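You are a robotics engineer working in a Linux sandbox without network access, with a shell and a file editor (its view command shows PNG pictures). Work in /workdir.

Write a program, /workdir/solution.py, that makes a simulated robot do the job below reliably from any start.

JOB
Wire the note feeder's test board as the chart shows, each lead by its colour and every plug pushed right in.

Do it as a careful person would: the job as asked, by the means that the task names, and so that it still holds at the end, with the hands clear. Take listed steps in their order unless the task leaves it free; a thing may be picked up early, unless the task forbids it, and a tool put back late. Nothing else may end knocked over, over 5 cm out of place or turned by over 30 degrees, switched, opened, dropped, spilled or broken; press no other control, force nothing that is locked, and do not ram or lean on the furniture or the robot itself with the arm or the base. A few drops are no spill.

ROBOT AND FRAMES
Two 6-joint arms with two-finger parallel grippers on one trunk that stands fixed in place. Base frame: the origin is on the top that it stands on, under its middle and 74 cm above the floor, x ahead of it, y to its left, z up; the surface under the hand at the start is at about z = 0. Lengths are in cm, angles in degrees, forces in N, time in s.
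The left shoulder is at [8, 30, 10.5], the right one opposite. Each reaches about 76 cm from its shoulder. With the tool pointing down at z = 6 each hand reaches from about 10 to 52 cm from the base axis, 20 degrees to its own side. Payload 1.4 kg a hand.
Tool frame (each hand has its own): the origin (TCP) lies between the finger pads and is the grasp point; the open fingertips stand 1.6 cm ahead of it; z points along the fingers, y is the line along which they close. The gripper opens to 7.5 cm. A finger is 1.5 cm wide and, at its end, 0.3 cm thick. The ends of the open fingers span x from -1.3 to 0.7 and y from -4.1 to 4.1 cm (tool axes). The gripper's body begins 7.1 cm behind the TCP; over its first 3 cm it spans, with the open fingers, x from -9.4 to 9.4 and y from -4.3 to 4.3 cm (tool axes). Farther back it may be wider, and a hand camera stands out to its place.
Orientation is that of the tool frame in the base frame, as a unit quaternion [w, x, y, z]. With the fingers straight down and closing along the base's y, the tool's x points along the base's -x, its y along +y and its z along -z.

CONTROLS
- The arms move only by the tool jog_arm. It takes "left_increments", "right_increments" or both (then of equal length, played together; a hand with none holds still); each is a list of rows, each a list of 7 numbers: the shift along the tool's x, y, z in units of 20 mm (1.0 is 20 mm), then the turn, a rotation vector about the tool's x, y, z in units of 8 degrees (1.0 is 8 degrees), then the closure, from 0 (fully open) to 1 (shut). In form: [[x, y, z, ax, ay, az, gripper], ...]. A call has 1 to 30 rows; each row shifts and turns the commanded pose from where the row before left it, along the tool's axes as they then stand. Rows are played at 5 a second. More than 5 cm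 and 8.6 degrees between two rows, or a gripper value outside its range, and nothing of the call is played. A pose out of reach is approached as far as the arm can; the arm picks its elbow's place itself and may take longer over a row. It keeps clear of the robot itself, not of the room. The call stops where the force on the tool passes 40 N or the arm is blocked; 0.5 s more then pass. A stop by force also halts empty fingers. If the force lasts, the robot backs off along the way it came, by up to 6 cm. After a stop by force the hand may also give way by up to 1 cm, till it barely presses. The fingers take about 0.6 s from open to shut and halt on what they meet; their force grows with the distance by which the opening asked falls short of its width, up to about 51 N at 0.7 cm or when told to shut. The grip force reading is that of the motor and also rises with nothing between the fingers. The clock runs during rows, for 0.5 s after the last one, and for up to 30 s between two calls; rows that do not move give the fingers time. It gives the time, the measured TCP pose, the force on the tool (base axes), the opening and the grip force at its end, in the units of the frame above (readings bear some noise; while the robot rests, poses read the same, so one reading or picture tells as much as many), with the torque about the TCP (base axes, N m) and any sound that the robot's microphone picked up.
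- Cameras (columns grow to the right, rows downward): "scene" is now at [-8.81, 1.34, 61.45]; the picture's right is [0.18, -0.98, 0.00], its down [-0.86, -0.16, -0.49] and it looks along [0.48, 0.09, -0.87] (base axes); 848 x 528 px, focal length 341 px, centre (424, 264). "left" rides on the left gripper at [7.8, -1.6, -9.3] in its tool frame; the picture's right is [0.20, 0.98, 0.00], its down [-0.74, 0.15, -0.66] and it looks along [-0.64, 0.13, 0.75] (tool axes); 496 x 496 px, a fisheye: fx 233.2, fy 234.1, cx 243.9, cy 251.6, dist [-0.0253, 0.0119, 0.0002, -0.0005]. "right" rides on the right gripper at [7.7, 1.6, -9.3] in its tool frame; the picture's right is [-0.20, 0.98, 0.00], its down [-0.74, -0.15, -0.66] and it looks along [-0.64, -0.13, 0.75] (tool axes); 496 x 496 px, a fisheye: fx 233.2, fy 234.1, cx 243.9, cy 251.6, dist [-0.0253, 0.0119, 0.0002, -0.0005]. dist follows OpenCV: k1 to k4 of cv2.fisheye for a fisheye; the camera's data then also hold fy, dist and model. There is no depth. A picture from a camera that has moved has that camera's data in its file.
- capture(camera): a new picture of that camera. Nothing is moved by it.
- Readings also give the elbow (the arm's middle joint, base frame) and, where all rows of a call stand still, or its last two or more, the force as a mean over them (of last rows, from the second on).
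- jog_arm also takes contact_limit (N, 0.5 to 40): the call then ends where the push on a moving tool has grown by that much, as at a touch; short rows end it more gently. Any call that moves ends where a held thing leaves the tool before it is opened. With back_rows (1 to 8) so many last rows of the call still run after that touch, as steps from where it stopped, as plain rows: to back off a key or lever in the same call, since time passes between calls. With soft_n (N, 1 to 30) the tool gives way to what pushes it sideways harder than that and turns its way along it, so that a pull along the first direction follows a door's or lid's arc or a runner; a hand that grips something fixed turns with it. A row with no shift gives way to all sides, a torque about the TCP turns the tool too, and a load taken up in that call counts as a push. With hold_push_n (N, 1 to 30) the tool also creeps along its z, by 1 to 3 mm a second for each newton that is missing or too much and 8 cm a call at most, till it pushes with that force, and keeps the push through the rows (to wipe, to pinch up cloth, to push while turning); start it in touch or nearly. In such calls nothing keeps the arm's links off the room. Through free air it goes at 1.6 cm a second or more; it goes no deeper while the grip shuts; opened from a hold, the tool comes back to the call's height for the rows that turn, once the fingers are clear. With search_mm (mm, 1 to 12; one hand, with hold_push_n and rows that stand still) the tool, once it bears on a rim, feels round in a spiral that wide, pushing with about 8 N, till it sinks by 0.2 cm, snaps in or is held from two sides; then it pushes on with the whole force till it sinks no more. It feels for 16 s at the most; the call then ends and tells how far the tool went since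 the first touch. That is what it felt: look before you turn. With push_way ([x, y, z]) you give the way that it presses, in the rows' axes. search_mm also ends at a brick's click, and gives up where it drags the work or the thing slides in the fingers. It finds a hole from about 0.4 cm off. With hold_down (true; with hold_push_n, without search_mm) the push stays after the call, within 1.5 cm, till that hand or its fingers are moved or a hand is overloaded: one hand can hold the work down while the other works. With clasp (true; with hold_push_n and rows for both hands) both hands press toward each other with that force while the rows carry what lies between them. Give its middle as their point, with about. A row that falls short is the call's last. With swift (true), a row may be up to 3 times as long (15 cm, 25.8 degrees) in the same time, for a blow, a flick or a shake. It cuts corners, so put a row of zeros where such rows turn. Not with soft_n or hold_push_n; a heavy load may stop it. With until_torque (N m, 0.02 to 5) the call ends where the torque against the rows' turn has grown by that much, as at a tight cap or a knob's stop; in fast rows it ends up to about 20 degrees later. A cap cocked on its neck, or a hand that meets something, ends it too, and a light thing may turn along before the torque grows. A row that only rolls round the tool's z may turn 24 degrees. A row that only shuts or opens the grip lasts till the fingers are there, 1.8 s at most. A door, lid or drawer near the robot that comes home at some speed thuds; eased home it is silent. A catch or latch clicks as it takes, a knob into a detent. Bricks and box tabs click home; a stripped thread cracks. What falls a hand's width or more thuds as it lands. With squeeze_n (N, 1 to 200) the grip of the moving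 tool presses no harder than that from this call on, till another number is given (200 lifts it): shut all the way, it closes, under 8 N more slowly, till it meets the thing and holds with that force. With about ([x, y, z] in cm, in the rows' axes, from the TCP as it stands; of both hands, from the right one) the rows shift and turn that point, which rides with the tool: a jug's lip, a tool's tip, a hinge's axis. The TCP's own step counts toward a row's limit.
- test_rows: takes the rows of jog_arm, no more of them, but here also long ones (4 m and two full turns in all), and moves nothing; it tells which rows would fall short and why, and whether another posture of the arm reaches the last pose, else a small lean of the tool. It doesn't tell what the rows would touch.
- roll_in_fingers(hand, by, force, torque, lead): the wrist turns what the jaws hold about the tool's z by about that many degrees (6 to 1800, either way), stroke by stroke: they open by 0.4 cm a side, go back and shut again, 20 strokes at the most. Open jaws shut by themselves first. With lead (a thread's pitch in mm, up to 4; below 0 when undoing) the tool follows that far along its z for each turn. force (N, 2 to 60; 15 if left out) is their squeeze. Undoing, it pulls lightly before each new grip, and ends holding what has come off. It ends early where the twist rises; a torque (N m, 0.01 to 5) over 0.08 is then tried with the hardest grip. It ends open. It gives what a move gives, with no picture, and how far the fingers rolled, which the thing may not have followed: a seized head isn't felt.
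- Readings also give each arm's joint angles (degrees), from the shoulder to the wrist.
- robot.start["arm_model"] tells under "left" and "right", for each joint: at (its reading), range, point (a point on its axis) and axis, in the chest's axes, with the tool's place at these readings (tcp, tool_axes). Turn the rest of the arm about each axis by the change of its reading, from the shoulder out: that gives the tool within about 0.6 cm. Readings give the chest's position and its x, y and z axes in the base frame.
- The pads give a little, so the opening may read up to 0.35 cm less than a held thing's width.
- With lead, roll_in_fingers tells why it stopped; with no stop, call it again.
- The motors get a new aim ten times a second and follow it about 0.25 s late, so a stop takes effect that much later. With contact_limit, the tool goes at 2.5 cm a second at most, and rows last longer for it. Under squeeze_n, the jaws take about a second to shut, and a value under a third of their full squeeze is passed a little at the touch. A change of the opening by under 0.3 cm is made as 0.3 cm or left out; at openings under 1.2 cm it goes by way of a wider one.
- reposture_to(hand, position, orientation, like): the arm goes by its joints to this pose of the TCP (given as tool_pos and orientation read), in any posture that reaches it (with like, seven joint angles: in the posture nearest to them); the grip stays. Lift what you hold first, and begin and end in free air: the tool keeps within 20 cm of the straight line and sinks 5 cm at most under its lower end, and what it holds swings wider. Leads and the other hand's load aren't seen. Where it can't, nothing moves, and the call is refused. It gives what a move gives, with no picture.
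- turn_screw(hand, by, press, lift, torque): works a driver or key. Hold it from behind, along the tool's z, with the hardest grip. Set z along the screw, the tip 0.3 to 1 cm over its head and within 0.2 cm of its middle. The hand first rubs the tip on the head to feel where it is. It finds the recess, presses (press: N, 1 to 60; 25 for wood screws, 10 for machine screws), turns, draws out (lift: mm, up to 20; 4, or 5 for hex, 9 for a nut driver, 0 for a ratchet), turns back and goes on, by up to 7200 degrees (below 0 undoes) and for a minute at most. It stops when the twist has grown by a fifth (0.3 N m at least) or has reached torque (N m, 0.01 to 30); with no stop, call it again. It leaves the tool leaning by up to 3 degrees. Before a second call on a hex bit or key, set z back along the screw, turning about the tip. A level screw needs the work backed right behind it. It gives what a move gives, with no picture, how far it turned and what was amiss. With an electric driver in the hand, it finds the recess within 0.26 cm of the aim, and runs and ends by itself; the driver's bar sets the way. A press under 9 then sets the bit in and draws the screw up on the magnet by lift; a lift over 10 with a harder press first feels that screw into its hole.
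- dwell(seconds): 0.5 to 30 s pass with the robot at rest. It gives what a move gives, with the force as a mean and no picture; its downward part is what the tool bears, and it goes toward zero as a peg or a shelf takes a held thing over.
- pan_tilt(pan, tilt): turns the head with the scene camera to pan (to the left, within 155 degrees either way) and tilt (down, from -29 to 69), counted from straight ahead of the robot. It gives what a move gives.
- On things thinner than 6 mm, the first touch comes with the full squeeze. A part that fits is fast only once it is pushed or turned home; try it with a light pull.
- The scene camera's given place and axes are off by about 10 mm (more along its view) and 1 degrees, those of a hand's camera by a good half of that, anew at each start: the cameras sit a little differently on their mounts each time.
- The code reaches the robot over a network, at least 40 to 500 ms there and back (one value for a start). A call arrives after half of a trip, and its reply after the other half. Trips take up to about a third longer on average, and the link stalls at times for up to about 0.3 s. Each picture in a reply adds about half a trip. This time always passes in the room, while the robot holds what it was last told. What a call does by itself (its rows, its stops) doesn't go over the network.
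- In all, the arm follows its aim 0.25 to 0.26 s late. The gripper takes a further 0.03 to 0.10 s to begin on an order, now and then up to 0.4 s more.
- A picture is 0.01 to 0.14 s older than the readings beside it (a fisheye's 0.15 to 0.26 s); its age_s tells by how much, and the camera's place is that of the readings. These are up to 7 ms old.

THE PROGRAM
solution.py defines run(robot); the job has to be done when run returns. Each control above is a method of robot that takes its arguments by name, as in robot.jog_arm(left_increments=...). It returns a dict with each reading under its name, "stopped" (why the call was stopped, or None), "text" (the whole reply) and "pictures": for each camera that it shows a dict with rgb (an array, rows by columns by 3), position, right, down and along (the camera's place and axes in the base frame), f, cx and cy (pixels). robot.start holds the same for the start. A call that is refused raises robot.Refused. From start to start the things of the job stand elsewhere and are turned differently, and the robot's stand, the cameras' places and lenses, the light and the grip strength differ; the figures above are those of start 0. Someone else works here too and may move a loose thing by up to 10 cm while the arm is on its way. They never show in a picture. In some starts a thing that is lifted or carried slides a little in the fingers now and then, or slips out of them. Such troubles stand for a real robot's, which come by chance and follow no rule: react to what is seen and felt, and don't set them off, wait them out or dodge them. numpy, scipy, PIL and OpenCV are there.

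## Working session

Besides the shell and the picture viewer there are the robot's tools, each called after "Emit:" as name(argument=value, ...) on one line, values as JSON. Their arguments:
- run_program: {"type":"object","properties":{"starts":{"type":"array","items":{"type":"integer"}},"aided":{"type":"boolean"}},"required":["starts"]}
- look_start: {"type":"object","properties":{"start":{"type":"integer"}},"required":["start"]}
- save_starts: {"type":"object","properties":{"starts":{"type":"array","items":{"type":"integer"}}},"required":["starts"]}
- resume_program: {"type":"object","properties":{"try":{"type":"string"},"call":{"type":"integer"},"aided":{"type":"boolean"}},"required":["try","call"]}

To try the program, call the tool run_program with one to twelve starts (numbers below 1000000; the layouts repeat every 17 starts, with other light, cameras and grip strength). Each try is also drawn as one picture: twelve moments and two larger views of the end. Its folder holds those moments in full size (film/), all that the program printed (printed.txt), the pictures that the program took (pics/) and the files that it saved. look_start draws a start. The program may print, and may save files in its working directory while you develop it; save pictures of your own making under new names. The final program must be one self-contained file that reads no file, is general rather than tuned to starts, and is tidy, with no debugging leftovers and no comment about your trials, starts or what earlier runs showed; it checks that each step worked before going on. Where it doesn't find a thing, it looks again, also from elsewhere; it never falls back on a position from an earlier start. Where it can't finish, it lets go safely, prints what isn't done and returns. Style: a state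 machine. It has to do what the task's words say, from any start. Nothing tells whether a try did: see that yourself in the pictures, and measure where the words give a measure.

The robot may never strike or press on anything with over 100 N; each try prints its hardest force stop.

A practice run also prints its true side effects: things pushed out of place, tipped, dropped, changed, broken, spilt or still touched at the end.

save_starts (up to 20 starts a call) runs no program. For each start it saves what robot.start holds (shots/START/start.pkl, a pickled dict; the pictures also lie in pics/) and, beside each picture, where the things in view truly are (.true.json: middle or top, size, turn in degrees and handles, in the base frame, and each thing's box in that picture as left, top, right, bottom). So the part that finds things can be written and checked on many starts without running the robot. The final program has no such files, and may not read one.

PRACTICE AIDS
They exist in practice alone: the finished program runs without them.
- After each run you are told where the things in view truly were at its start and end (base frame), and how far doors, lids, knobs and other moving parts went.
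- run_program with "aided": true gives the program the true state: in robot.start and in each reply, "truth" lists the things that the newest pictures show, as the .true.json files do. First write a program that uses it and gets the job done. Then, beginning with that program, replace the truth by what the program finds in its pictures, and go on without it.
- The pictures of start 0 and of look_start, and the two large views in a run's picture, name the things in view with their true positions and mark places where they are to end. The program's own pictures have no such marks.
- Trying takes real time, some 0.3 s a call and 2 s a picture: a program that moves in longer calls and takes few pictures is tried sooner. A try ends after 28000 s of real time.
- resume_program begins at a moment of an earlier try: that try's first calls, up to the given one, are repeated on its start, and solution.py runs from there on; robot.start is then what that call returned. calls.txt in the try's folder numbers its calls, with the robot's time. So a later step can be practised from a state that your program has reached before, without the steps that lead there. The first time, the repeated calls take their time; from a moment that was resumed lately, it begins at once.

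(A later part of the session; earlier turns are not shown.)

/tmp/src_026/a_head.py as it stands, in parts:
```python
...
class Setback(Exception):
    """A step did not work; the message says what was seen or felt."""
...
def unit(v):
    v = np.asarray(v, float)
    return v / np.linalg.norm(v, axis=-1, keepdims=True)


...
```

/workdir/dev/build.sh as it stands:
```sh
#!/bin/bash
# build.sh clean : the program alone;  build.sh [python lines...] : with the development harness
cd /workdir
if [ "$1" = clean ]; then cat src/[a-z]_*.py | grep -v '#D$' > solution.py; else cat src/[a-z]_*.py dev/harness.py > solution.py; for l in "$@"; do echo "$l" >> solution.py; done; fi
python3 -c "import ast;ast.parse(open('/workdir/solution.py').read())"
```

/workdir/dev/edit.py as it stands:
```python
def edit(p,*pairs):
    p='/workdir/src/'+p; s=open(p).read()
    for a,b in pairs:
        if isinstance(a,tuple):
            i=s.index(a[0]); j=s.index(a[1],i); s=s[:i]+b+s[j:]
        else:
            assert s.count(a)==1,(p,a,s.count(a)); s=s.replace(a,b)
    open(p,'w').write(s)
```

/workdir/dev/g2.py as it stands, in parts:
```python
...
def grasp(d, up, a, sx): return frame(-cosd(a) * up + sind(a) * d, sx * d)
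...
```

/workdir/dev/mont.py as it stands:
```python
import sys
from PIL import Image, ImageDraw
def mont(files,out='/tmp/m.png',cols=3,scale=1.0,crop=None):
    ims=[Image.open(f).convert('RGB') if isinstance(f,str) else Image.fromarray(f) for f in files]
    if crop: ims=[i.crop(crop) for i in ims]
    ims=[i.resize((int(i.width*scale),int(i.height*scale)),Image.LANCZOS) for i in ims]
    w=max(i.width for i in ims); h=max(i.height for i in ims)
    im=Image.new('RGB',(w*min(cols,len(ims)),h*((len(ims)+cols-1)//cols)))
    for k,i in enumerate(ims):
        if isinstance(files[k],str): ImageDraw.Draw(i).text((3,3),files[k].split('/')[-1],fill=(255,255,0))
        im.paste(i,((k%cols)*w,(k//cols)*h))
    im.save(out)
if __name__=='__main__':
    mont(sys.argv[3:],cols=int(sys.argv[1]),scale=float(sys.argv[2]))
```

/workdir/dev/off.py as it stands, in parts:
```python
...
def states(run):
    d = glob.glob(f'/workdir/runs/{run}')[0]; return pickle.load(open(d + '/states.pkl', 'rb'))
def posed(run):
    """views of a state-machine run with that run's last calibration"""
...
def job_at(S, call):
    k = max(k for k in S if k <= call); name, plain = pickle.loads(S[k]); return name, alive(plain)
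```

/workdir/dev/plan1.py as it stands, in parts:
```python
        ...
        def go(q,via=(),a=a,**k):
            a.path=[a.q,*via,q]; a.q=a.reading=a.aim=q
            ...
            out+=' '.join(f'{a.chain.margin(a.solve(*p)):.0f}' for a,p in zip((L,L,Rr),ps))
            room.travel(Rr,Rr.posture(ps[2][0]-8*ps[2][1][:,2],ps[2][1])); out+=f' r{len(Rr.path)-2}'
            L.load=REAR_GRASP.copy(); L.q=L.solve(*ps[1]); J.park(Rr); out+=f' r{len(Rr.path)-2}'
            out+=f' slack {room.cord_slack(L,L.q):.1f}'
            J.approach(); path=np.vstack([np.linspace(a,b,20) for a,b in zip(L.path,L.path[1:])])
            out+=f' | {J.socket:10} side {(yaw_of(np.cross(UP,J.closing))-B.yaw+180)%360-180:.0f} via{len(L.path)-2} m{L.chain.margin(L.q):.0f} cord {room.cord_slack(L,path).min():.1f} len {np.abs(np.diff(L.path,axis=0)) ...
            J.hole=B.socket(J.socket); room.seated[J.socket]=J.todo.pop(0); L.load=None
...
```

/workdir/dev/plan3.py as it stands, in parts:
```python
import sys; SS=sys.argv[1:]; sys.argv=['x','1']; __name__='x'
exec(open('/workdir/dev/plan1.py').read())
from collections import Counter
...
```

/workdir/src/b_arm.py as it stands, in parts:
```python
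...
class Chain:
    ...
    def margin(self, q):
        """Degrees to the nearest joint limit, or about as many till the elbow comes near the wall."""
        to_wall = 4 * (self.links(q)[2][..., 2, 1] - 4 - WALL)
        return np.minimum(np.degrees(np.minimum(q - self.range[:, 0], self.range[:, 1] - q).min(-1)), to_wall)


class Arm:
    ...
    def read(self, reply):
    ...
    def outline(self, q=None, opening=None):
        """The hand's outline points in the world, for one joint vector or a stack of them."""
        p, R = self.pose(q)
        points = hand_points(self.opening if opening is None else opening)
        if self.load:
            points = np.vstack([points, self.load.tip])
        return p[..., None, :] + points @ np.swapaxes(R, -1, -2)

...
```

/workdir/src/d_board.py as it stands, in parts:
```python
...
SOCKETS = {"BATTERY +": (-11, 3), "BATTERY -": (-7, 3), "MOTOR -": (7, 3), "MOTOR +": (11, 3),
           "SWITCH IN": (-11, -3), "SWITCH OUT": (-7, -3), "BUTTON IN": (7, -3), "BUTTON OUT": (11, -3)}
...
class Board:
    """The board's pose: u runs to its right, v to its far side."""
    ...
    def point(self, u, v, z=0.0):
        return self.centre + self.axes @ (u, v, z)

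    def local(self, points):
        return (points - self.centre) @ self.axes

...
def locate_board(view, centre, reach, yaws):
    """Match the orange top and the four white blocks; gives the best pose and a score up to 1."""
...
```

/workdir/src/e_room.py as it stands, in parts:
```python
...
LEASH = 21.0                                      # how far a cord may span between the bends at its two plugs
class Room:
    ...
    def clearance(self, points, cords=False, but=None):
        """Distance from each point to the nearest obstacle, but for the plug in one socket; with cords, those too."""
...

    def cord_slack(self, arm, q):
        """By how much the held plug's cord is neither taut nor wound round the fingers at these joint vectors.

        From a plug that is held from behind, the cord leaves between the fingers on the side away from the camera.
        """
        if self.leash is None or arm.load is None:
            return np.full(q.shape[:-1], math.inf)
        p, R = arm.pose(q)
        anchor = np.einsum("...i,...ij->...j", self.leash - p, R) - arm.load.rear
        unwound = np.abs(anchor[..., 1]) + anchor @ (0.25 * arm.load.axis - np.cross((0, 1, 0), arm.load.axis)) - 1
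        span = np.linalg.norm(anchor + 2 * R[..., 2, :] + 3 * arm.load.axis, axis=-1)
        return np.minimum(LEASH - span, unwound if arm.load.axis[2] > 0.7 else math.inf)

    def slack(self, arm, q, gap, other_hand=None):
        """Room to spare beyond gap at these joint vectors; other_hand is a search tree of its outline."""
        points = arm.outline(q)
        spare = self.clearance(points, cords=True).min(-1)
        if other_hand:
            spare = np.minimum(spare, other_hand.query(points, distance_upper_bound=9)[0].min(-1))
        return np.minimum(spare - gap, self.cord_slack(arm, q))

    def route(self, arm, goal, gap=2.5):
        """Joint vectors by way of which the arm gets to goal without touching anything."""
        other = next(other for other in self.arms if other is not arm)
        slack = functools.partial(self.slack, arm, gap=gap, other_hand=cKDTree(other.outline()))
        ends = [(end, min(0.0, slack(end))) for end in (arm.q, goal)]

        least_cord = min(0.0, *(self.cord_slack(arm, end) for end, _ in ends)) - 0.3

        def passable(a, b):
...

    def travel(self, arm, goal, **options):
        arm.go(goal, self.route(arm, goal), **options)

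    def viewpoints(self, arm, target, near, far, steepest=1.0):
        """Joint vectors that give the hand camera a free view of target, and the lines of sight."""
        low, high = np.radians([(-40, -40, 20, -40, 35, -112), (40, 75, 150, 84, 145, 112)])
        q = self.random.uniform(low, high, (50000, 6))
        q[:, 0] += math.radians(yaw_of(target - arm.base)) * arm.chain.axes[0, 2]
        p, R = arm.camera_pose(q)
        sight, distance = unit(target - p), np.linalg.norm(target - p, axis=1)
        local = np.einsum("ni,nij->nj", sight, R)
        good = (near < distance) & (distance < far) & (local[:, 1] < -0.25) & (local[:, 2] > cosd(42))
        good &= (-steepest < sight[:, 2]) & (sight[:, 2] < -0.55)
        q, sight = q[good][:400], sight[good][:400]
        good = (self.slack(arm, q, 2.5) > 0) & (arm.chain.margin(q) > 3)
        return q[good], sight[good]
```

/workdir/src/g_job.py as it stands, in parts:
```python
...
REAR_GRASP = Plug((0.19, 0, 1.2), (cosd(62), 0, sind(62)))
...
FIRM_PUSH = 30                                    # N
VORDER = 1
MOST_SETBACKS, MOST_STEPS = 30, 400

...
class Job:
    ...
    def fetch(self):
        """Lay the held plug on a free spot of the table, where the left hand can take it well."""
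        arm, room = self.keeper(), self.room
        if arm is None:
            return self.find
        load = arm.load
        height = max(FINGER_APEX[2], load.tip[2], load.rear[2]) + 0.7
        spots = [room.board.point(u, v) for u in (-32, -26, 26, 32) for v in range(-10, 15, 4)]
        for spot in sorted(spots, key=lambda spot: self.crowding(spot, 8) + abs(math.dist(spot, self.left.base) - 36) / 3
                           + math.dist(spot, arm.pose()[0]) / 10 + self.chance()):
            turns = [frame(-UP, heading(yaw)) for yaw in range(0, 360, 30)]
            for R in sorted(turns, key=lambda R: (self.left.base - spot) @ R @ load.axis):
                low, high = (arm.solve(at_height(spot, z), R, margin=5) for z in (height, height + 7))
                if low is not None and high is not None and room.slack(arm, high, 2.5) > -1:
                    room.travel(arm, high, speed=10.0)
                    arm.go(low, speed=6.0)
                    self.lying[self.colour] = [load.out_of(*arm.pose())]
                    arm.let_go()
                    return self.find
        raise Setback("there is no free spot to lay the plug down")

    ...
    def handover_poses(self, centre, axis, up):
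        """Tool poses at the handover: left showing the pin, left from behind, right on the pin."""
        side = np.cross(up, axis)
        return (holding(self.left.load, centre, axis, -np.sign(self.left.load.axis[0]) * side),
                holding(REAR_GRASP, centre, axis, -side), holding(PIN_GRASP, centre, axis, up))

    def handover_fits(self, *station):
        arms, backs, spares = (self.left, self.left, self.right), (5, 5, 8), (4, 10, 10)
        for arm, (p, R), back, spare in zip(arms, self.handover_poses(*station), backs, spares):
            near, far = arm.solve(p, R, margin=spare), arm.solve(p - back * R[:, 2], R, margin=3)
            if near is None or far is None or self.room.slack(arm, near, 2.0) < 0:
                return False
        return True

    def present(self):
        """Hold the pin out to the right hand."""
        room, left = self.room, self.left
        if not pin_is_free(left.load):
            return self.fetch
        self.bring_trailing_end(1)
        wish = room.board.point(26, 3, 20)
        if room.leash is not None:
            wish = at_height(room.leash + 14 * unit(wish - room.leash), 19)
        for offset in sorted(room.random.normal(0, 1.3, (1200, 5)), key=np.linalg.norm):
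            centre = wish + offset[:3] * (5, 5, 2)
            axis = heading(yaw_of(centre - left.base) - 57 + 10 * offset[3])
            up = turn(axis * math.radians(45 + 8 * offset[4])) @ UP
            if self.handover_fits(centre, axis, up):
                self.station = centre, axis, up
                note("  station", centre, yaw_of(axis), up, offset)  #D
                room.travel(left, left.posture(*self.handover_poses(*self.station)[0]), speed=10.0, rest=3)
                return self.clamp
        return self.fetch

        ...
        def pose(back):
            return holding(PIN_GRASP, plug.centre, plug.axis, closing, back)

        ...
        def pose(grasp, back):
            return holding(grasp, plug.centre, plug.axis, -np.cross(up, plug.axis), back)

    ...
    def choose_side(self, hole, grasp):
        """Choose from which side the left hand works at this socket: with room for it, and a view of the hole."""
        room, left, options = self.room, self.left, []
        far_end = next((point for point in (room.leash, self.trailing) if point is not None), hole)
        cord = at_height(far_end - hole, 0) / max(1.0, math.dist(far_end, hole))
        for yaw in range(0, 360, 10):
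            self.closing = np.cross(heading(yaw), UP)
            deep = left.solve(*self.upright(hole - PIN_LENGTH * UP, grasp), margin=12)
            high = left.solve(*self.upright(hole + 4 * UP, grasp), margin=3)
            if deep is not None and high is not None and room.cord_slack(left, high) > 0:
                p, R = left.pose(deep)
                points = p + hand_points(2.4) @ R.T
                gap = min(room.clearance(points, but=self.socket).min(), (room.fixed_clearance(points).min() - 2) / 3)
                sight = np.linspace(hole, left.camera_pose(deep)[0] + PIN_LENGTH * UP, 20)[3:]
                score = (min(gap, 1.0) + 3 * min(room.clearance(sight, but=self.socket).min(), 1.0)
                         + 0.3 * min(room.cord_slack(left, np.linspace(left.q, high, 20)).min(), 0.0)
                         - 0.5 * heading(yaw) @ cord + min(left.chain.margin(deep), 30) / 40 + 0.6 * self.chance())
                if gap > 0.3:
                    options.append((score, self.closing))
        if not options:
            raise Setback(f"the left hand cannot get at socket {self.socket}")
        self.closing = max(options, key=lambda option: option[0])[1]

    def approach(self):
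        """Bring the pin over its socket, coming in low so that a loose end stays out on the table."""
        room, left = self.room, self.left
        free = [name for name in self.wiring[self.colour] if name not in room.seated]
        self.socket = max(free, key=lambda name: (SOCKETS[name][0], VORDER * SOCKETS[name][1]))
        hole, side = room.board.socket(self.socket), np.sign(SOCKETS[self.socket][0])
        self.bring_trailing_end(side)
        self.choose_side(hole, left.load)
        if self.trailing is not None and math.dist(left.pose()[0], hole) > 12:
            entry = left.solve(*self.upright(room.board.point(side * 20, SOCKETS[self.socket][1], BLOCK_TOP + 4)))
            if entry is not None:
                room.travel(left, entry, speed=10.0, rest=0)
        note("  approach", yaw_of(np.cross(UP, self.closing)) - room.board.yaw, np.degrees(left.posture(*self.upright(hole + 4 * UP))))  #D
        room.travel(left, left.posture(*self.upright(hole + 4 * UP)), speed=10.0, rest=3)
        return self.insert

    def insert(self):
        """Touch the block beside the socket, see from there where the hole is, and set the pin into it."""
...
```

```bash
cd /workdir && cat > /tmp/e.py <<'EOF'
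import sys; sys.path.insert(0,'/workdir/dev')
from edit import edit
edit('e_room.py',(('    def cord_slack(','    def route('),'''    def cord_slack(self, arm, q, grasp):
        """By how much the cord of a plug in this grasp is neither taut nor wound round the fingers at these joint vectors.

        From a plug that is held from behind, the cord leaves between the fingers on the side away from the camera.
        """
        if self.leash is None or grasp is None:
            return np.full(q.shape[:-1], math.inf)
        p, R = arm.pose(q)
        anchor = np.einsum("...i,...ij->...j", self.leash - p, R) - grasp.rear
        span = np.linalg.norm(anchor + 2 * R[..., 2, :] + 3 * grasp.axis, axis=-1)
        unwound = np.abs(anchor[..., 1]) + anchor @ (0.25 * grasp.axis - np.cross((0, 1, 0), grasp.axis)) - 1
        return np.minimum(LEASH - span, unwound if grasp.axis[2] > 0.7 else math.inf)

    def gap(self, arm, q, other_hand=None):
        """Distance of the hand from all else at these joint vectors; other_hand is a search tree of that one's outline."""
        points = arm.outline(q)
        gaps = self.clearance(points, cords=True)
        return (gaps if other_hand is None else np.minimum(gaps, other_hand.query(points, distance_upper_bound=9)[0])).min(-1)

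'''),
(('    def route(','    def travel('),'''    def route(self, arm, goal, gap):
        """Joint vectors by way of which the arm gets to goal with this gap all round and a slack cord, or None."""
        other_hand = cKDTree(next(other for other in self.arms if other is not arm).outline())
        ends = [(end, self.gap(arm, end, other_hand)) for end in (arm.q, goal)]
        least_slack = min(0.0, *(self.cord_slack(arm, end, arm.load) for end, _ in ends)) - 0.3

        def free(q):
            wanted = np.min([np.abs(q - end).max(1) / 0.1 + there for end, there in ends], 0).clip(None, gap)
            return (self.gap(arm, q, other_hand) > wanted - 0.3) & (self.cord_slack(arm, q, arm.load) > least_slack)

        def passable(a, b):
            return free(np.linspace(a, b, 3 + int(np.abs(b - a).max() / 0.05))).all()

        if passable(arm.q, goal):
            return []
        trees = [[[arm.q]], [[goal]]]             # the ways known from either end
        for spread in np.linspace(0.08, 0.45, 12):
            stops = arm.q + self.random.uniform(0, 1, (400, 1)) * (goal - arm.q) + self.random.normal(0, spread, (400, 6))
            for stop in stops[(arm.chain.margin(stops) > 3) & free(stops)][:60]:
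                ways = [min(tree, key=lambda way: math.dist(way[-1], stop) + 0.15 * len(way)) for tree in trees]
                joined = [passable(way[-1], stop) for way in ways]
                if all(joined):
                    path = [*ways[0], stop, *ways[1][::-1]]
                    for i in range(len(path) - 2, 0, -1):
                        if passable(path[i - 1], path[i + 1]):
                            del path[i]
                    return path[1:-1]
                for tree, way in itertools.compress(zip(trees, ways), joined):
                    tree.append([*way, stop])
        return None

'''),
('''        arm.go(goal, self.route(arm, goal), **options)
''','''        for gap in (2.5, 1.8, 1.2):
            via = self.route(arm, goal, gap)
            if via is not None:
                return arm.go(goal, via, **options)
        raise Setback(f"no free way for the {arm.name} arm")
'''),
('(self.slack(arm, q, 2.5) > 0)','(self.gap(arm, q) > 2.5)'))
edit('g_job.py',('''                if low is not None and high is not None and room.slack(arm, high, 2.5) > -1:''',
'''                if low is not None and high is not None and min(room.gap(arm, high) - 2.5, room.cord_slack(arm, high, load)) > -1:'''),
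('''            if near is None or far is None or self.room.slack(arm, near, 2.0) < 0:
                return False
        return True
''','''            if near is None or far is None or self.room.gap(arm, near) < 2 or self.room.cord_slack(arm, near, grasp) < 0:
                return False
        return True
'''),
('''        for arm, (p, R), back, spare in zip(arms, self.handover_poses(*station), backs, spares):''',
'''        for arm, (p, R), grasp, back, spare in zip(arms, self.handover_poses(*station), (None, REAR_GRASP, None), backs, spares):'''),
('room.cord_slack(left, high) > 0','room.cord_slack(left, high, left.load) > 0'),
('room.cord_slack(left, np.linspace(left.q, high, 20))','room.cord_slack(left, np.linspace(left.q, high, 20), left.load)'))
EOF
python3 /tmp/e.py; sed -i "s/elif room.slack(arm,near,2.0)<0: why=.*/elif room.gap(arm,near)<2: why=f'{k} '+('fixed' if room.fixed_clearance(arm.outline(near)).min()<2 else 'cords')\n            elif k==1 and room.cord_slack(arm,near,REAR_GRASP)<0: why='slack'/" dev/plan3.py; sed -i 's/room.cord_slack(L,L.q)/room.cord_slack(L,L.q,L.load)/; s/room.cord_slack(L,path)/room.cord_slack(L,path,L.load)/' dev/plan1.py; (python3 dev/plan3.py 0 2 > /tmp/a.txt &  python3 dev/plan3.py 5 8 > /tmp/b.txt; wait); cat /tmp/a.txt /tmp/b.txt
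```

```text
0 [24.2 28.9] -91.0 [('0 joint4', 622), ('1 joint4', 281), ('1 cords', 129), (None, 108), ('leash', 86), ('1 joint6', 61), ('0 fixed', 57)]
     108 [  7.2   10.08  20.88 -58.69  53.72] [ 2.98  2.6   1.99  8.09 12.93]
2 [30.6 32.2] -97.0 [('1 cords', 272), ('1 joint4', 268), ('0 joint4', 249), (None, 156), ('1 joint6', 133), ('leash', 93), ('2 ik', 90)]
     156 [  7.07   7.94  21.67 -61.77  54.43] [ 2.8   3.41  1.87  9.12 13.34]
5 [24.9 32.5] -94.0 [('0 joint4', 665), ('1 joint4', 266), ('1 cords', 135), ('leash', 88), (None, 69), ('0 fixed', 57), ('1 joint6', 56)]
     69 [  7.39   9.99  20.97 -59.54  55.29] [ 3.07  2.51  1.94  8.6  12.05]
8 [33.  29.2] -96.0 [('1 cords', 350), (None, 241), ('1 joint4', 198), ('1 joint6', 179), ('0 joint4', 129), ('leash', 89), ('2 ik', 74)]
     241 [  7.06   6.87  21.69 -62.58  52.07] [ 2.86  4.35  1.9   9.59 13.67]
```

```bash
cd /workdir && cat > /tmp/e.py <<'EOF'
import sys; sys.path.insert(0,'/workdir/dev')
from edit import edit
edit('g_job.py',('room.board.point(26, 3, 20)','room.board.point(26, 5, 20)'),('room.leash + 14 * unit(wish - room.leash), 19)','room.leash + 18 * unit(wish - room.leash), 20)'),('45 + 8 * offset[4]','48 + 8 * offset[4]'))
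EOF
python3 /tmp/e.py; grep -n -A8 'STATE present black None call 313\|STATE present.*call 313\|STATE present.*call 364' runs/026_start8/notes.txt | grep -v 'observe\|settle' | cut -c1-220;  sed -i "s/        room.travel(Rr,Rr.posture/        out+=f' {np.degrees(Rr.solve(*ps[2])).round()}'; room.travel(Rr,Rr.posture/" dev/plan1.py; (python3 dev/plan1.py 1 0 5 > /tmp/a.txt &  python3 dev/plan1.py 1 2 8 > /tmp/b.txt; wait); cut -c1-190 /tmp/a.txt /tmp/b.txt | sed 's/  */ /g'
```

```text
311:STATE present black SWITCH OUT call 313 t 657.7
312-  station [41.77  5.23 20.49] -89.87 [-0.69 -0.    0.72] [-0.38 -0.1   0.24  0.18 -0.15]
313-STATE clamp black SWITCH OUT call 314 t 662.5
316-    load [-0.56 -0.01  1.04] 158.02 -0.01 width 1.08 quality 0.1 0.12
317-    left belief [41.76  5.21 20.19] [ 0.01 -1.   -0.03] truth [-0.32  0.26  0.09]
318-SETBACK clamp the right arm cannot reach [40.7 -5.9 18.8]
319-STATE recover black SWITCH OUT call 316 t 663.8
--
367:STATE present black SWITCH OUT call 364 t 765.1
368-  station [41.89  4.55 19.6 ] -94.85 [-0.69  0.06  0.72] [-0.36 -0.23 -0.2  -0.25 -0.14]
369-STATE clamp black SWITCH OUT call 365 t 770.3
372-    load [-1.01 -0.02  1.3 ] 175.14 -0.04 width 1.1 quality 0.18 0.19
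373-    left belief [42.17  4.44 19.12] [-0.05 -1.   -0.07] truth [ 0.08  0.39 -0.09]
374-SETBACK clamp the right arm cannot reach [40.5 -6.6 17.3]
375-STATE recover black SWITCH OUT call 367 t 771.5
start 0 [24.2 28.9] -91.0
 red st [23. 4. 19.] x28 yaw-104 m 45 26 19 [ 41. -8. 156. -67. 62. 49.] r0 r0 slack inf | BATTERY + side 1 via0 m19 cord inf len 1.0 z12 views 20 0.5s
 yellow st [26. 8. 21.] x32 yaw-104 m 47 23 21 [ 31. -8. 151. -63. 53. 50.] r0 r0 slack inf | BUTTON IN side -179 via0 m13 cord inf len 1.0 z12 views 11 0.4s
 yellow st [22. 4. 20.] x28 yaw-102 m 43 26 18 [ 43. -9. 152. -63. 63. 47.] r0 r0 slack 5.1 | SWITCH OUT side -149 via3 m4 cord -0.2 len 1.1 z24 views 4 4.9s
 black st [26. 4. 20.] x28 yaw-105 m 39 18 11 [ 36. -17. 160. -61. 58. 53.] r0 r0 slack inf | MOTOR - side -169 via1 m21 cord inf len 1.4 z13 views 14 0.5s
 black st [20. 6. 20.] x30 yaw-99 m 42 25 22 [ 40. 1. 145. -66. 56. 51.] r0 r0 slack 8.1 | BATTERY - side -149 via2 m13 cord -0.2 len 1.0 z20 views 12 1.4s
 blue st [23. 6. 19.] x30 yaw-105 m 52 25 19 [ 39. -4. 154. -69. 61. 47.] r0 r0 slack inf | MOTOR + side -149 via0 m33 cord inf len 1.0 z13 views 29 0.4s
 red st [ 9. 5. 20.] x29 yaw-80 m 34 19 27 [ 47. 25. 115. -61. 44. 51.] r0 r0 slack 3.6 | SWITCH IN side -119 via4 m14 cord 1.1 len 1.0 z26 views 7 0.7s
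 blue st [23. 6. 21.] x30 yaw-105 m 48 25 19 [ 39. -9. 151. -62. 60. 46.] r0 r0 slack 7.7 | BUTTON OUT side -69 via2 m17 cord 4.5 len 1.0 z23 views 11 0.5s
start 5 [24.9 32.5] -94.0
 red st [27. 6. 20.] x29 yaw-107 m 52 25 18 [ 40. -9. 156. -66. 63. 41.] r0 r0 slack inf | BATTERY + side 14 via0 m18 cord inf len 1.0 z13 views 34 0.5s
 yellow st [24. 5. 20.] x28 yaw-104 m 48 22 22 [ 45. -4. 151. -66. 65. 45.] r0 r0 slack inf | BUTTON IN side -176 via0 m6 cord inf len 1.0 z12 views 13 0.4s
 yellow st [22. 4. 20.] x27 yaw-98 m 39 23 24 [ 47. -2. 146. -64. 62. 47.] r0 r0 slack 5.5 | SWITCH OUT side -136 via2 m7 cord -0.0 len 1.0 z25 views 7 4.8s
 black st [24. 3. 20.] x27 yaw-97 m 41 25 23 [ 44. -4. 149. -65. 57. 44.] r0 r0 slack inf | MOTOR - side -166 via1 m16 cord inf len 1.1 z15 views 8 0.4s
 black st [20. 6. 21.] x29 yaw-90 m 36 26 25 [ 42. 7. 136. -63. 49. 50.] r0 r0 slack 7.6 | BATTERY - side -156 via3 m6 cord 1.5 len 1.0 z25 views 17 2.0s
 blue st [26. 7. 21.] x30 yaw-99 m 49 21 23 [ 35. -4. 148. -65. 51. 46.] r0 r0 slack inf | MOTOR + side -156 via0 m26 cord inf len 1.0 z12 views 20 0.5s
 red st [ 6. 7. 20.] x31 yaw-63 m 34 20 25 [ 47. 47. 77. -52. 27. 56.] r2 r1 slack 5.1 | SWITCH IN side -86 via2 m27 cord 2.8 len 1.0 z21 views 15 0.6s
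 blue st [26. 7. 21.] x30 yaw-102 m 47 26 21 [ 39. -7. 149. -62. 58. 46.] r0 r0 slack 6.0 | BUTTON OUT side -56 via1 m14 cord 6.0 len 1.0 z22 views 9 0.5s
start 2 [30.6 32.2] -97.0
 red st [27. 6. 20.] x34 yaw-102 m 57 25 19 [ 31. 1. 146. -69. 50. 44.] r0 r0 slack inf | BATTERY + side 7 via0 m21 cord inf len 1.0 z13 views 74 0.5s
 yellow st [26. 7. 20.] x35 yaw-97 m 52 19 18 [ 28. 7. 140. -70. 42. 50.] r0 r0 slack inf | BUTTON IN side -153 via0 m20 cord inf len 1.0 z12 views 11 0.4s
 yellow st [22. 1. 20.] x29 yaw-100 m 44 22 24 [ 44. -1. 145. -64. 61. 47.] r0 r0 slack 6.2 | SWITCH OUT side -123 via3 m20 cord 0.1 len 1.0 z22 views 19 1.7s
 black st [25. 6. 21.] x34 yaw-98 m 47 24 25 [ 32. 3. 139. -63. 48. 50.] r0 r0 slack inf | MOTOR - side -163 via1 m19 cord inf len 1.5 z14 views 27 0.4s
 black st [21. 2. 21.] x30 yaw-95 m 43 24 24 [ 41. 4. 139. -64. 54. 48.] r0 r0 slack 7.3 | BATTERY - side -143 via2 m15 cord -0.1 len 1.0 z21 views 39 0.9s
 blue st [28. 6. 20.] x33 yaw-99 m 51 19 20 [ 28. -0. 146. -68. 44. 49.] r0 r0 slack inf | MOTOR + side -153 via0 m28 cord inf len 1.0 z13 views 35 0.4s
 red st [ 8. 4. 21.] x33 yaw-73 m 39 19 34 [ 45. 38. 91. -52. 36. 54.] r0 r0 slack 3.4 | SWITCH IN side -93 via1 m32 cord 0.9 len 1.0 z24 views 28 0.6s
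 blue st [27. 6. 20.] x33 yaw-92 m 45 13 19 [ 28. 7. 139. -69. 37. 53.] r0 r0 slack 6.4 | BUTTON OUT side -63 via2 m27 cord 1.6 len 1.1 z26 views 12 0.5s
start 8 [33. 29.2] -96.0
 red st [27. 6. 20.] x36 yaw-103 m 57 22 17 [ 23. 4. 144. -71. 42. 46.] r0 r0 slack inf | BATTERY + side 6 via0 m17 cord inf len 1.0 z13 views 63 0.5s
 yellow st [24. 5. 20.] x36 yaw-100 m 55 24 20 [ 29. 6. 141. -68. 45. 49.] r0 r0 slack inf | BUTTON IN side -164 via0 m21 cord inf len 1.0 z13 views 33 0.4s
 yellow st [22. 3. 21.] x34 yaw-95 m 50 20 21 [ 31. 7. 138. -67. 42. 49.] r0 r0 slack 5.4 | SWITCH OUT side -144 via2 m15 cord 1.0 len 1.0 z25 views 21 2.2s
 black st [25. 3. 20.] x33 yaw-98 m 53 18 19 [ 28. 2. 144. -69. 43. 48.] r0 r0 slack inf | MOTOR - side -164 via1 m22 cord inf len 1.1 z15 views 46 0.5s
 black st [23. 3. 20.] x34 yaw-101 m 51 26 21 [ 33. 3. 143. -67. 51. 49.] r0 r0 slack 6.8 | BATTERY - side -144 via3 m18 cord 0.1 len 1.1 z28 views 51 0.8s
 blue st [25. 4. 19.] x35 yaw-100 m 57 21 17 [ 28. 5. 144. -71. 44. 48.] r0 r0 slack inf | MOTOR + side -154 via0 m31 cord inf len 1.0 z12 views 42 0.5s
 red st [ 6. 4. 20.] x36 yaw-71 m 42 23 29 [ 42. 43. 83. -52. 31. 56.] r0 r0 slack 5.3 | SWITCH IN side -94 via2 m35 cord 4.0 len 1.1 z21 views 36 0.5s
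 blue st [25. 5. 20.] x36 yaw-103 m 57 25 21 [ 27. 2. 143. -67. 47. 47.] r0 r0 slack 7.2 | BUTTON OUT side -94 via1 m37 cord 5.7 len 1.1 z21 views 29 0.5s
```

```bash
cd /workdir && cat > /tmp/e.py <<'EOF'
import sys; sys.path.insert(0,'/workdir/dev')
from edit import edit
edit('g_job.py',('VORDER = 1\n',''),('key=lambda name: (SOCKETS[name][0], VORDER * SOCKETS[name][1]))','key=SOCKETS.get)'),
('''        wish = room.board.point(26, 5, 20)
''','''        wish = np.minimum(room.board.point(26, 5, 20), (33, math.inf, math.inf))
'''),
('min(left.chain.margin(deep), 30) / 40','min(left.chain.margin(high), 16) / 20'))
EOF
python3 /tmp/e.py; sed -i "s/ out+=f' {np.degrees(Rr.solve(\*ps\[2\])).round()}'; room.travel/ room.travel/" dev/plan1.py; (python3 dev/plan1.py 1 0 1 2 3 4 5 6 7 8 > /tmp/a.txt &  python3 dev/plan1.py 1 9 10 11 12 13 14 15 16 > /tmp/b.txt; wait); cat /tmp/a.txt /tmp/b.txt | python3 -c "
import sys,re
for l in sys.stdin:
    if l.startswith('start'): print('\n'+l.strip(),end=': ')
    elif '!!' in l: print(l.strip()[-60:],end='; ')
    else:
        m=re.search(r'side (\S+) via(\d) m(\S+) .* views (\d+) (\S+)s',l); print(f'{m[1]}/m{m[3]}/v{m[4]}'+(f'/{m[5]}s' if float(m[5])>3 else ''),end=' ')
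"
```

```text
start 0 [24.2 28.9] -91.0: 1/m19/v20 -179/m13/v11 -129/m12/v5/6.1s -179/m16/v18 -119/m26/v18 -149/m33/v18 -109/m18/v7 -69/m17/v12 
start 1 [29.1 31.9] -103.0: 13/m20/v55 -147/m17/v6 -117/m20/v23 -157/m19/v19 -127/m21/v40 -157/m23/v25 -87/m31/v20 -47/m19/v5 
start 2 [30.6 32.2] -97.0: 7/m21/v74 -153/m20/v11 -123/m20/v19 -163/m19/v27 -143/m15/v39 -153/m28/v35 -93/m32/v28 -63/m27/v12 
start 3 [30.9 32.2] -88.0: 8/m16/v63 -172/m17/v14 -132/m20/v8 -172/m18/v33 -142/m19/v40 -152/m32/v51 -92/m34/v31 -82/m32/v32 
start 4 [31.4 31.5] -97.0: 7/m20/v62 -163/m17/v14 -143/m12/v25 -163/m19/v33 -153/m10/v38 -153/m29/v45 -93/m33/v38 -73/m31/v14 
start 5 [24.9 32.5] -94.0: 14/m18/v34 -166/m10/v13 -116/m16/v8/5.9s -166/m16/v8 -146/m11/v10 -156/m26/v19 -86/m27/v10 -56/m14/v4 
start 6 [30.5 31.1] -85.0: 5/m16/v48 -175/m18/v21 -145/m15/v7 -175/m19/v36 -145/m20/v38 -155/m33/v43 -95/m33/v22 -95/m35/v35 
start 7 [32.3 32.4] -97.0: 7/m20/v71 -163/m16/v19 -123/m22/v33 -163/m18/v37 -143/m15/v38 -153/m28/v40 -93/m33/v37 -73/m32/v21 
start 8 [33.  29.2] -96.0: 6/m17/v63 -164/m21/v33 -144/m15/v20 -174/m16/v40 -144/m18/v30 -154/m31/v53 -94/m35/v30 -94/m37/v30 
start 9 [30.5 30.3] -94.0: 4/m20/v55 -166/m18/v15 -136/m17/v7 -166/m21/v32 -146/m16/v37 -156/m30/v43 -86/m35/v24 -76/m30/v15 
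start 10 [31.9 29.7] -104.0: 14/m17/v68 -156/m18/v14 -126/m19/v25 -166/m16/v27 -146/m13/v32 -156/m26/v43 -86/m35/v34 -66/m30/v15 
start 11 [29.9 26.6] -78.0: -12/m17/v40 -172/m29/v31 -142/m22/v2 178/m24/v38 -152/m23/v23 -152/m39/v45 -132/m21/v6 -92/m31/v33 
start 12 [30.  26.2] -100.0: 0/m20/v53 -170/m19/v16 -140/m16/v8 -170/m20/v31 -140/m21/v32 -150/m34/v42 -90/m34/v28 -80/m31/v27 
start 13 [33.8 31.6] -76.0: -4/m16/v67 -174/m25/v22 -154/m18/v24 176/m17/v52 -154/m20/v33 -154/m36/v39 -94/m37/v26 -94/m37/v48 
start 14 [31.8 24.9] -101.0: 1/m18/v59 -169/m21/v32 -139/m19/v15 -179/m16/v43 -149/m17/v31 -149/m34/v44 -89/m36/v29 -89/m35/v27 
start 15 [32.9 32.3] -82.0: 2/m16/v72 -168/m23/v20 -148/m16/v25 -178/m17/v45 -148/m20/v40 -158/m32/v33 -88/m37/v26 -88/m35/v31 
start 16 [30.8 33.4] -92.0: 12/m17/v58 -158/m19/v15 -128/m19/v14 -168/m17/v33 -138/m19/v43 -158/m27/v48 -88/m34/v26 -68/m29/v14 
```

```bash
cd /workdir && cat > dev/t41.py <<'EOF'
"""follow_board on every left/right view of a run, starting from the true board: false alarms"""
exec(open('/workdir/dev/off.py').read())
for run in sys.argv[1:]:
    A,V,log,B,TB=posed(run); S=states(run); n0,j0=job_at(S,60); B0=j0.room.board; off=B0.centre-TB.centre; dy=B0.yaw-TB.yaw
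    L=open(f'/workdir/runs/{run}/notes.txt').read().split('\n')
    tags=[int(l.split()[1]) for l in L if l.strip().startswith('check ')]+[int(l.split(']')[1].split()[0]) for l in L if l.strip().startswith('look_over')]
    out=[]
    for v in V:
        t=[x for x in v.truth if 'board' in x['name']]
        if t: TB=Board(*t[0]['centre'][:2],t[0]['yaw'])
        if v.call in tags and v.arm:
            board=Board(*(TB.centre+off)[:2],TB.yaw+dy)
            seen,score=locate_board(v,board.centre,13,board.yaw+np.arange(-30,31,1.5)); _,un=locate_board(v,board.centre,0.6,board.yaw+np.arange(-1,2))
            if score>0.28 and score>1.1*un: out.append(f'{v.call}:{score:.2f}/{un:.2f}{"!" if score>max(0.35,1.2*un+0.03) else ""}{board.local(seen.centre)[:2].round(1)}')
    print(run,len(tags),' '.join(out))
EOF
(python3 dev/t41.py 026_start0 026_start2 > /tmp/a.txt &  python3 dev/t41.py 026_start5 026_start8 > /tmp/b.txt; wait); cat /tmp/a.txt /tmp/b.txt
```

```text
026_start0 162 939:0.33/0.28[2.7 0.4]
026_start2 92 497:0.38/0.34[-1.6 -0.4] 873:0.38/0.34[-0.8 -1. ] 875:0.31/0.27[-1.3 -1.3] 881:0.30/0.23[-0.3 -2.1]
026_start5 16 219:0.29/0.26[ 3.  -0.1]
026_start8 49 
```

```bash
cd /workdir && bash dev/build.sh
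```

```text
(no output)
```

Emit:
run_program(starts=[0,2,5,8,11,13], aided=true)

```text
start 0: the program ran to its end; ended at 1820 s after 1108 calls; force stops 0; side effects: none; picture: runs/029_start0/film.png
truly, at the start (base frame, cm): red lead middle [20.0, -0.1, 0.3]; red plug middle [28.6, 4.3, 0.6], turned 99.0 degrees; red plug middle [29.8, 0.5, 0.6], turned 79.0 degrees; yellow lead middle [24.0, -5.8, 0.3]; yellow plug middle [33.4, -3.3, 0.6], turned 76.0 degrees; yellow plug middle [33.5, -7.3, 0.6], turned -80.0 degrees; blue lead middle [38.6, 50.1, 0.3]; blue plug middle [38.3, 59.9, 0.6], turned 156.0 degrees; blue plug middle [42.3, 59.1, 0.6], turned -2.0 degrees; black lead middle [18.3, -19.7, 0.3]; black plug middle [25.5, -13.2, 0.6], turned 109.0 degrees; black plug middle [27.6, -16.6, 0.6], turned -48.0 degrees; wiring chart middle [54.0, 24.4, 13.3], turned -91.0 degrees; test board middle [24.2, 28.9, 3.0], turned -91.0 degrees
truly, at the end (base frame, cm): red lead middle [29.7, 41.2, 9.8]; red plug middle [22.5, 40.6, 5.8], turned 27.0 degrees; red plug middle [28.5, 41.6, 5.8], turned 101.0 degrees; yellow lead middle [27.5, 28.9, 10.2]; yellow plug middle [25.6, 22.8, 5.8], turned -73.0 degrees; yellow plug middle [23.2, 36.6, 5.8], turned -86.0 degrees; blue lead middle [29.6, 16.1, 6.3]; blue plug middle [32.2, 19.9, 5.8], turned -6.0 degrees; blue plug middle [26.2, 18.9, 5.8], turned -136.0 degrees; black lead middle [31.1, 27.5, 9.3]; black plug middle [31.5, 23.8, 5.8], turned -70.0 degrees; black plug middle [29.1, 37.6, 5.8], turned 29.0 degrees; test board middle [27.4, 30.2, 3.0], turned -80.0 degrees; yellow t-shirt middle [41.6, 82.8, 3.2], its own corners (two of the hem, then the upper outer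 ends) [[42.0, 74.9, 0.1], [41.2, 82.1, 0.1], [51.4, 87.7, 0.1], [33.9, 77.3, 0.1]], the middle of its top edge [43.8, 91.2, 0.5], 20% lying open; wiring chart middle [54.8, 24.4, 13.3], turned -89.0 degrees
clamp: the right arm cannot reach [31.8 -3.3 17.2]
clamp: the right arm cannot reach [25.6 -5.3 20.5]
clamp: the right arm cannot reach [28.4 -6.5 16. ]
insert: the board has been moved
pick: neither hand can get at the black plug
pick: neither hand can get at the black plug
insert: socket MOTOR + is not seen where it was
insert: socket MOTOR + is not seen where it was
pick: the left hand shut to 0.0 cm, not on a plug's body
clamp: the right arm cannot reach [28.2 -2.1 15.9]
clamp: the right arm cannot reach [31.4 -1.1 17. ]
insert: the board has been moved
pick: neither hand can get at the black plug
pick: neither hand can get at the black plug
pick: neither hand can get at the black plug
pick: neither hand can get at the black plug
pick: neither hand can get at the black plug
pick: neither hand can get at the black plug
pick: neither hand can get at the black plug
pick: the left arm cannot reach [34.1 11.3  4.3]
pick: neither hand can get at the black plug
pick: neither hand can get at the black plug
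pick: neither hand can get at the black plug
pick: the left hand shut to 0.0 cm, not on a plug's body
pick: neither hand can get at the black plug
clamp: the right arm cannot reach [31.1 -2.5 16.9]
All eight plugs are in.

start 2: the program ran to its end; ended at 1633 s after 757 calls; force stops 0; side effects: none; picture: runs/029_start2/film.png
truly, at the start (base frame, cm): red lead middle [29.1, 7.1, 0.3]; red plug middle [38.8, 8.1, 0.6], turned 73.0 degrees; red plug middle [38.3, 4.1, 0.6], turned -85.0 degrees; yellow lead middle [27.2, -2.1, 0.3]; yellow plug middle [36.6, 0.6, 0.6], turned 83.0 degrees; yellow plug middle [36.9, -3.4, 0.6], turned -74.0 degrees; blue lead middle [41.1, 59.9, 0.3]; blue plug middle [43.9, 69.3, 0.6], turned 140.0 degrees; blue plug middle [47.4, 67.3, 0.6], turned -17.0 degrees; black lead middle [28.2, -12.6, 0.3]; black plug middle [37.1, -8.5, 0.6], turned 92.0 degrees; black plug middle [38.0, -12.4, 0.6], turned -65.0 degrees; test board middle [30.6, 32.2, 3.0], turned -97.0 degrees; wiring chart middle [59.9, 34.1, 13.3], turned -84.0 degrees
truly, at the end (base frame, cm): red lead middle [56.2, 76.6, 3.8]; red plug middle [45.7, 81.5, 0.6], turned 97.0 degrees; yellow lead middle [49.2, 64.5, 10.3]; yellow plug middle [48.5, 69.0, 6.0], turned -40.0 degrees; yellow plug middle [40.4, 57.6, 5.9], turned -91.0 degrees; blue lead middle [56.2, 82.2, 0.3]; blue plug middle [58.7, 89.2, 0.6], turned -38.0 degrees; blue plug middle [61.6, 91.9, 0.6], turned -18.0 degrees; black lead middle [48.3, 62.0, 11.5]; black plug middle [45.3, 54.1, 5.9], turned -111.0 degrees; black plug middle [53.4, 65.5, 5.9], turned 102.0 degrees; test board middle [46.9, 61.6, 3.1], turned -126.0 degrees
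insert: the board has been moved
find: no loose blue plug is to be seen
pick: neither hand can get at the blue plug
pick: neither hand can get at the blue plug
pick: neither hand can get at the blue plug
pick: neither hand can get at the blue plug
pick: neither hand can get at the blue plug
pick: neither hand can get at the red plug
pick: neither hand can get at the red plug
pick: neither hand can get at the red plug
pick: neither hand can get at the red plug
pick: neither hand can get at the red plug
find: no loose red plug is to be seen
pick: neither hand can get at the blue plug
pick: neither hand can get at the blue plug
pick: neither hand can get at the blue plug
pick: neither hand can get at the blue plug
pick: neither hand can get at the blue plug
pick: neither hand can get at the blue plug
pick: neither hand can get at the red plug
pick: neither hand can get at the red plug
pick: neither hand can get at the red plug
pick: neither hand can get at the red plug
pick: neither hand can get at the red plug
pick: neither hand can get at the red plug
pick: neither hand can get at the blue plug
pick: neither hand can get at the blue plug
pick: neither hand can get at the blue plug
pick: neither hand can get at the blue plug
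pick: neither hand can get at the blue plug
pick: neither hand can get at the blue plug
Not done: no plug was seen right in at MOTOR +, SWITCH IN, BUTTON OUT.

start 5: the program ran to its end; ended at 1394 s after 797 calls; force stops 0; side effects: none; picture: runs/029_start5/film.png
truly, at the start (base frame, cm): red lead middle [23.9, 8.1, 0.3]; red plug middle [33.6, 7.9, 0.6], turned 66.0 degrees; red plug middle [32.7, 4.0, 0.6], turned -92.0 degrees; yellow lead middle [22.9, -1.4, 0.3]; yellow plug middle [32.5, 0.5, 0.6], turned 80.0 degrees; yellow plug middle [32.5, -3.5, 0.6], turned -88.0 degrees; blue lead middle [38.8, 49.7, 0.3]; blue plug middle [34.4, 58.5, 0.6], turned 175.0 degrees; blue plug middle [38.3, 59.3, 0.6], turned 19.0 degrees; black lead middle [22.3, -6.4, 0.3]; black plug middle [31.3, -10.0, 0.6], turned 52.0 degrees; black plug middle [29.1, -13.4, 0.6], turned -109.0 degrees; wiring chart middle [53.9, 30.0, 13.3], turned -95.0 degrees; test board middle [24.9, 32.5, 3.1], turned -94.0 degrees
truly, at the end (base frame, cm): red lead middle [26.6, 47.6, 11.7]; red plug middle [21.6, 43.9, 5.8], turned 23.0 degrees; red plug middle [27.6, 43.7, 5.8], turned 107.0 degrees; yellow lead middle [25.5, 32.3, 8.4]; yellow plug middle [21.5, 39.9, 5.8], turned -46.0 degrees; yellow plug middle [21.0, 25.9, 5.8], turned -69.0 degrees; blue lead middle [24.9, 23.5, 13.0]; blue plug middle [26.9, 21.7, 5.8], turned -67.0 degrees; blue plug middle [20.9, 21.9, 5.8], turned -76.0 degrees; black lead middle [30.3, 33.9, 11.5]; black plug middle [27.0, 25.7, 5.8], turned 105.0 degrees; black plug middle [27.5, 39.7, 5.8], turned -171.0 degrees; test board middle [24.3, 32.8, 3.0], turned -92.0 degrees; wiring chart middle [53.9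, 30.0, 13.3], turned -95.0 degrees; yellow t-shirt middle [41.6, 87.8, 3.2], its own corners (two of the hem, then the upper outer ends) [[42.0, 79.9, 0.1], [41.2, 87.1, 0.1], [51.4, 92.7, 0.1], [33.9, 82.3, 0.1]], the middle of its top edge [43.8, 96.2, 0.5], 20% lying open
pick: the black plug is no longer in the left hand
clamp: the right arm cannot reach [28.4 -3.5 16.7]
clamp: the right arm cannot reach [23.4 -5.  18.9]
find: no free way for the left arm
All eight plugs are in.

start 8: the program ran to its end; ended at 2082 s after 965 calls; force stops 0; side effects: none; picture: runs/029_start8/film.png
truly, at the start (base frame, cm): red lead middle [27.9, 5.3, 0.3]; red plug middle [37.5, 7.3, 0.6], turned 79.0 degrees; red plug middle [37.5, 3.3, 0.6], turned -81.0 degrees; yellow lead middle [28.0, -1.2, 0.3]; yellow plug middle [37.7, 2.0, 0.6], turned 86.0 degrees; yellow plug middle [37.5, -3.5, 0.6], turned -146.0 degrees; blue lead middle [47.9, 60.0, 0.3]; blue plug middle [43.2, 68.5, 0.6], turned -174.0 degrees; blue plug middle [47.1, 69.7, 0.6], turned 29.0 degrees; black lead middle [38.8, -3.4, 0.3]; black plug middle [48.5, -5.5, 0.6], turned 61.0 degrees; black plug middle [46.8, -9.1, 0.6], turned -61.0 degrees; test board middle [33.0, 29.2, 3.0], turned -96.0 degrees; wiring chart middle [59.5, 28.0, 13.3], turned -92.0 degrees
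truly, at the end (base frame, cm): red lead middle [33.1, 47.1, 12.9]; red plug middle [38.3, 46.1, 5.8], turned 104.0 degrees; red plug middle [32.7, 44.2, 5.8], turned -62.0 degrees; yellow lead middle [38.1, 36.8, 8.0]; yellow plug middle [33.9, 40.4, 5.8], turned 41.0 degrees; yellow plug middle [38.4, 27.1, 5.8], turned -37.0 degrees; blue lead middle [44.2, 21.7, 13.6]; blue plug middle [45.3, 25.3, 5.8], turned -39.0 degrees; blue plug middle [39.7, 23.3, 5.8], turned -78.0 degrees; black lead middle [44.1, 37.1, 11.7]; black plug middle [44.1, 29.1, 5.8], turned -44.0 degrees; black plug middle [39.6, 42.3, 5.8], turned -150.0 degrees; test board middle [39.0, 34.7, 3.0], turned -71.0 degrees; yellow t-shirt middle [46.6, 87.8, 3.2], its own corners (two of the hem, then the upper outer ends) [[47.0, 79.9, 0.1], [46.2, 87.1, 0.1], [56.4, 92.7, 0.1], [38.9, 82.3, 0.1]], the middle of its top edge [48.8, 96.2, 0.5], 20% lying open
clamp: the right arm cannot reach [37.  -0.9 16.4]
clamp: the right arm cannot reach [29.2 -2.1 17.9]
fetch: no free way for the left arm
pick: the left hand shut to 0.0 cm, not on a plug's body
pick: the left hand shut to 0.0 cm, not on a plug's body
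pick: the left hand shut to 0.0 cm, not on a plug's body
pick: the left hand shut to 0.0 cm, not on a plug's body
insert: the board has been moved
insert: the pin met nothing beside socket BATTERY -
insert: the board has been moved
clamp: the right arm cannot reach [39.2 24.2 19.9]
All eight plugs are in.

start 11: the program ran to its end; ended at 1349 s after 825 calls; force stops 0; side effects: none; picture: runs/029_start11/film.png
truly, at the start (base frame, cm): red lead middle [20.0, -0.7, 0.3]; red plug middle [28.6, 3.8, 0.6], turned 95.0 degrees; red plug middle [29.7, 0.0, 0.6], turned -63.0 degrees; yellow lead middle [22.0, -7.2, 0.3]; yellow plug middle [31.3, -4.3, 0.6], turned 85.0 degrees; yellow plug middle [31.7, -8.2, 0.6], turned -73.0 degrees; blue lead middle [40.1, 44.3, 0.3]; blue plug middle [36.7, 53.5, 0.6], turned 159.0 degrees; blue plug middle [40.7, 54.0, 0.6], turned 14.0 degrees; black lead middle [25.0, -15.3, 0.3]; black plug middle [34.1, -11.8, 0.6], turned 88.0 degrees; black plug middle [34.7, -15.8, 0.6], turned -69.0 degrees; test board middle [29.9, 26.6, 3.0], turned -78.0 degrees; wiring chart middle [55.3, 25.3, 13.3], turned -89.0 degrees
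truly, at the end (base frame, cm): red lead middle [31.0, 44.7, 10.3]; red plug middle [24.5, 43.2, 5.8], turned 44.0 degrees; red plug middle [29.6, 46.3, 5.8], turned 102.0 degrees; yellow lead middle [30.9, 35.9, 12.1]; yellow plug middle [33.5, 27.7, 5.8], turned -71.0 degrees; yellow plug middle [26.5, 39.8, 5.8], turned 169.0 degrees; blue lead middle [42.9, 23.8, 8.4]; blue plug middle [35.6, 24.3, 5.8], turned 123.0 degrees; blue plug middle [40.7, 27.3, 5.8], turned -42.0 degrees; black lead middle [34.8, 38.7, 8.0]; black plug middle [38.7, 30.7, 5.8], turned -73.0 degrees; black plug middle [34.2, 43.0, 4.5], turned -64.0 degrees; test board middle [32.6, 35.3, 3.0], turned -60.0 degrees; yellow t-shirt middle [41.6, 82.8, 3.2], its own corners (two of the hem, then the upper outer ends) [[42.0, 74.9, 0.1], [41.2, 82.1, 0.1], [51.4, 87.7, 0.1], [33.9, 77.3, 0.1]], the middle of its top edge [43.8, 91.2, 0.5], 20% lying open
insert: the board has been moved
insert: the board has been moved
approach: the left hand cannot get at socket BATTERY -
All eight plugs are in.

start 13: the program ran to its end; ended at 2013 s after 1081 calls; force stops 1, the hardest at 55 N; side effects: none; picture: runs/029_start13/film.png
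truly, at the start (base frame, cm): red lead middle [29.0, 6.6, 0.3]; red plug middle [38.4, 9.0, 0.6], turned 82.0 degrees; red plug middle [38.7, 5.0, 0.6], turned -69.0 degrees; yellow lead middle [27.3, 0.4, 0.3]; yellow plug middle [37.1, 1.4, 0.6], turned -27.0 degrees; yellow plug middle [36.6, -2.6, 0.6], turned -117.0 degrees; blue lead middle [36.8, 62.3, 0.3]; blue plug middle [36.3, 72.0, 0.6], turned 160.0 degrees; blue plug middle [40.3, 71.4, 0.6], turned 2.0 degrees; black lead middle [39.4, -3.6, 0.3]; black plug middle [49.1, -3.7, 0.6], turned 62.0 degrees; black plug middle [48.2, -7.6, 0.6], turned -87.0 degrees; test board middle [33.8, 31.6, 3.0], turned -76.0 degrees; wiring chart middle [60.9, 33.2, 13.3], turned -91.0 degrees
truly, at the end (base frame, cm): red lead middle [25.9, 43.4, 9.1]; red plug middle [23.0, 43.0, 5.8], turned -120.0 degrees; red plug middle [26.9, 47.6, 5.8], turned 121.0 degrees; yellow lead middle [34.0, 33.7, 6.6]; yellow plug middle [36.7, 31.3, 5.8], turned -53.0 degrees; yellow plug middle [26.0, 40.4, 5.8], turned 99.0 degrees; blue lead middle [46.9, 29.5, 10.2]; blue plug middle [39.7, 28.7, 6.1], turned 97.0 degrees; blue plug middle [43.6, 33.3, 5.8], turned -24.0 degrees; black lead middle [34.1, 44.9, 8.2]; black plug middle [29.9, 45.0, 5.8], turned 16.0 degrees; black plug middle [40.6, 35.9, 5.8], turned -14.0 degrees; test board middle [33.3, 38.1, 3.0], turned -40.0 degrees; yellow t-shirt middle [46.6, 87.8, 3.2], its own corners (two of the hem, then the upper outer ends) [[47.0, 79.9, 0.1], [46.2, 87.1, 0.1], [56.4, 92.7, 0.1], [38.9, 82.3, 0.1]], the middle of its top edge [48.8, 96.2, 0.5], 20% lying open
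insert: socket SWITCH OUT is not seen where it was
insert: socket SWITCH OUT is not seen where it was
pick: the left hand shut to 0.0 cm, not on a plug's body
pick: the left hand shut to 0.0 cm, not on a plug's body
insert: the board has been moved
insert: socket SWITCH OUT is not seen where it was
insert: the board has been moved
pick: the left camera does not show the red plug where it was
pick: the left camera does not show the red plug where it was
pick: the left camera does not show the red plug where it was
insert: socket SWITCH IN is not seen where it was
insert: the board has been moved
All eight plugs are in.
```

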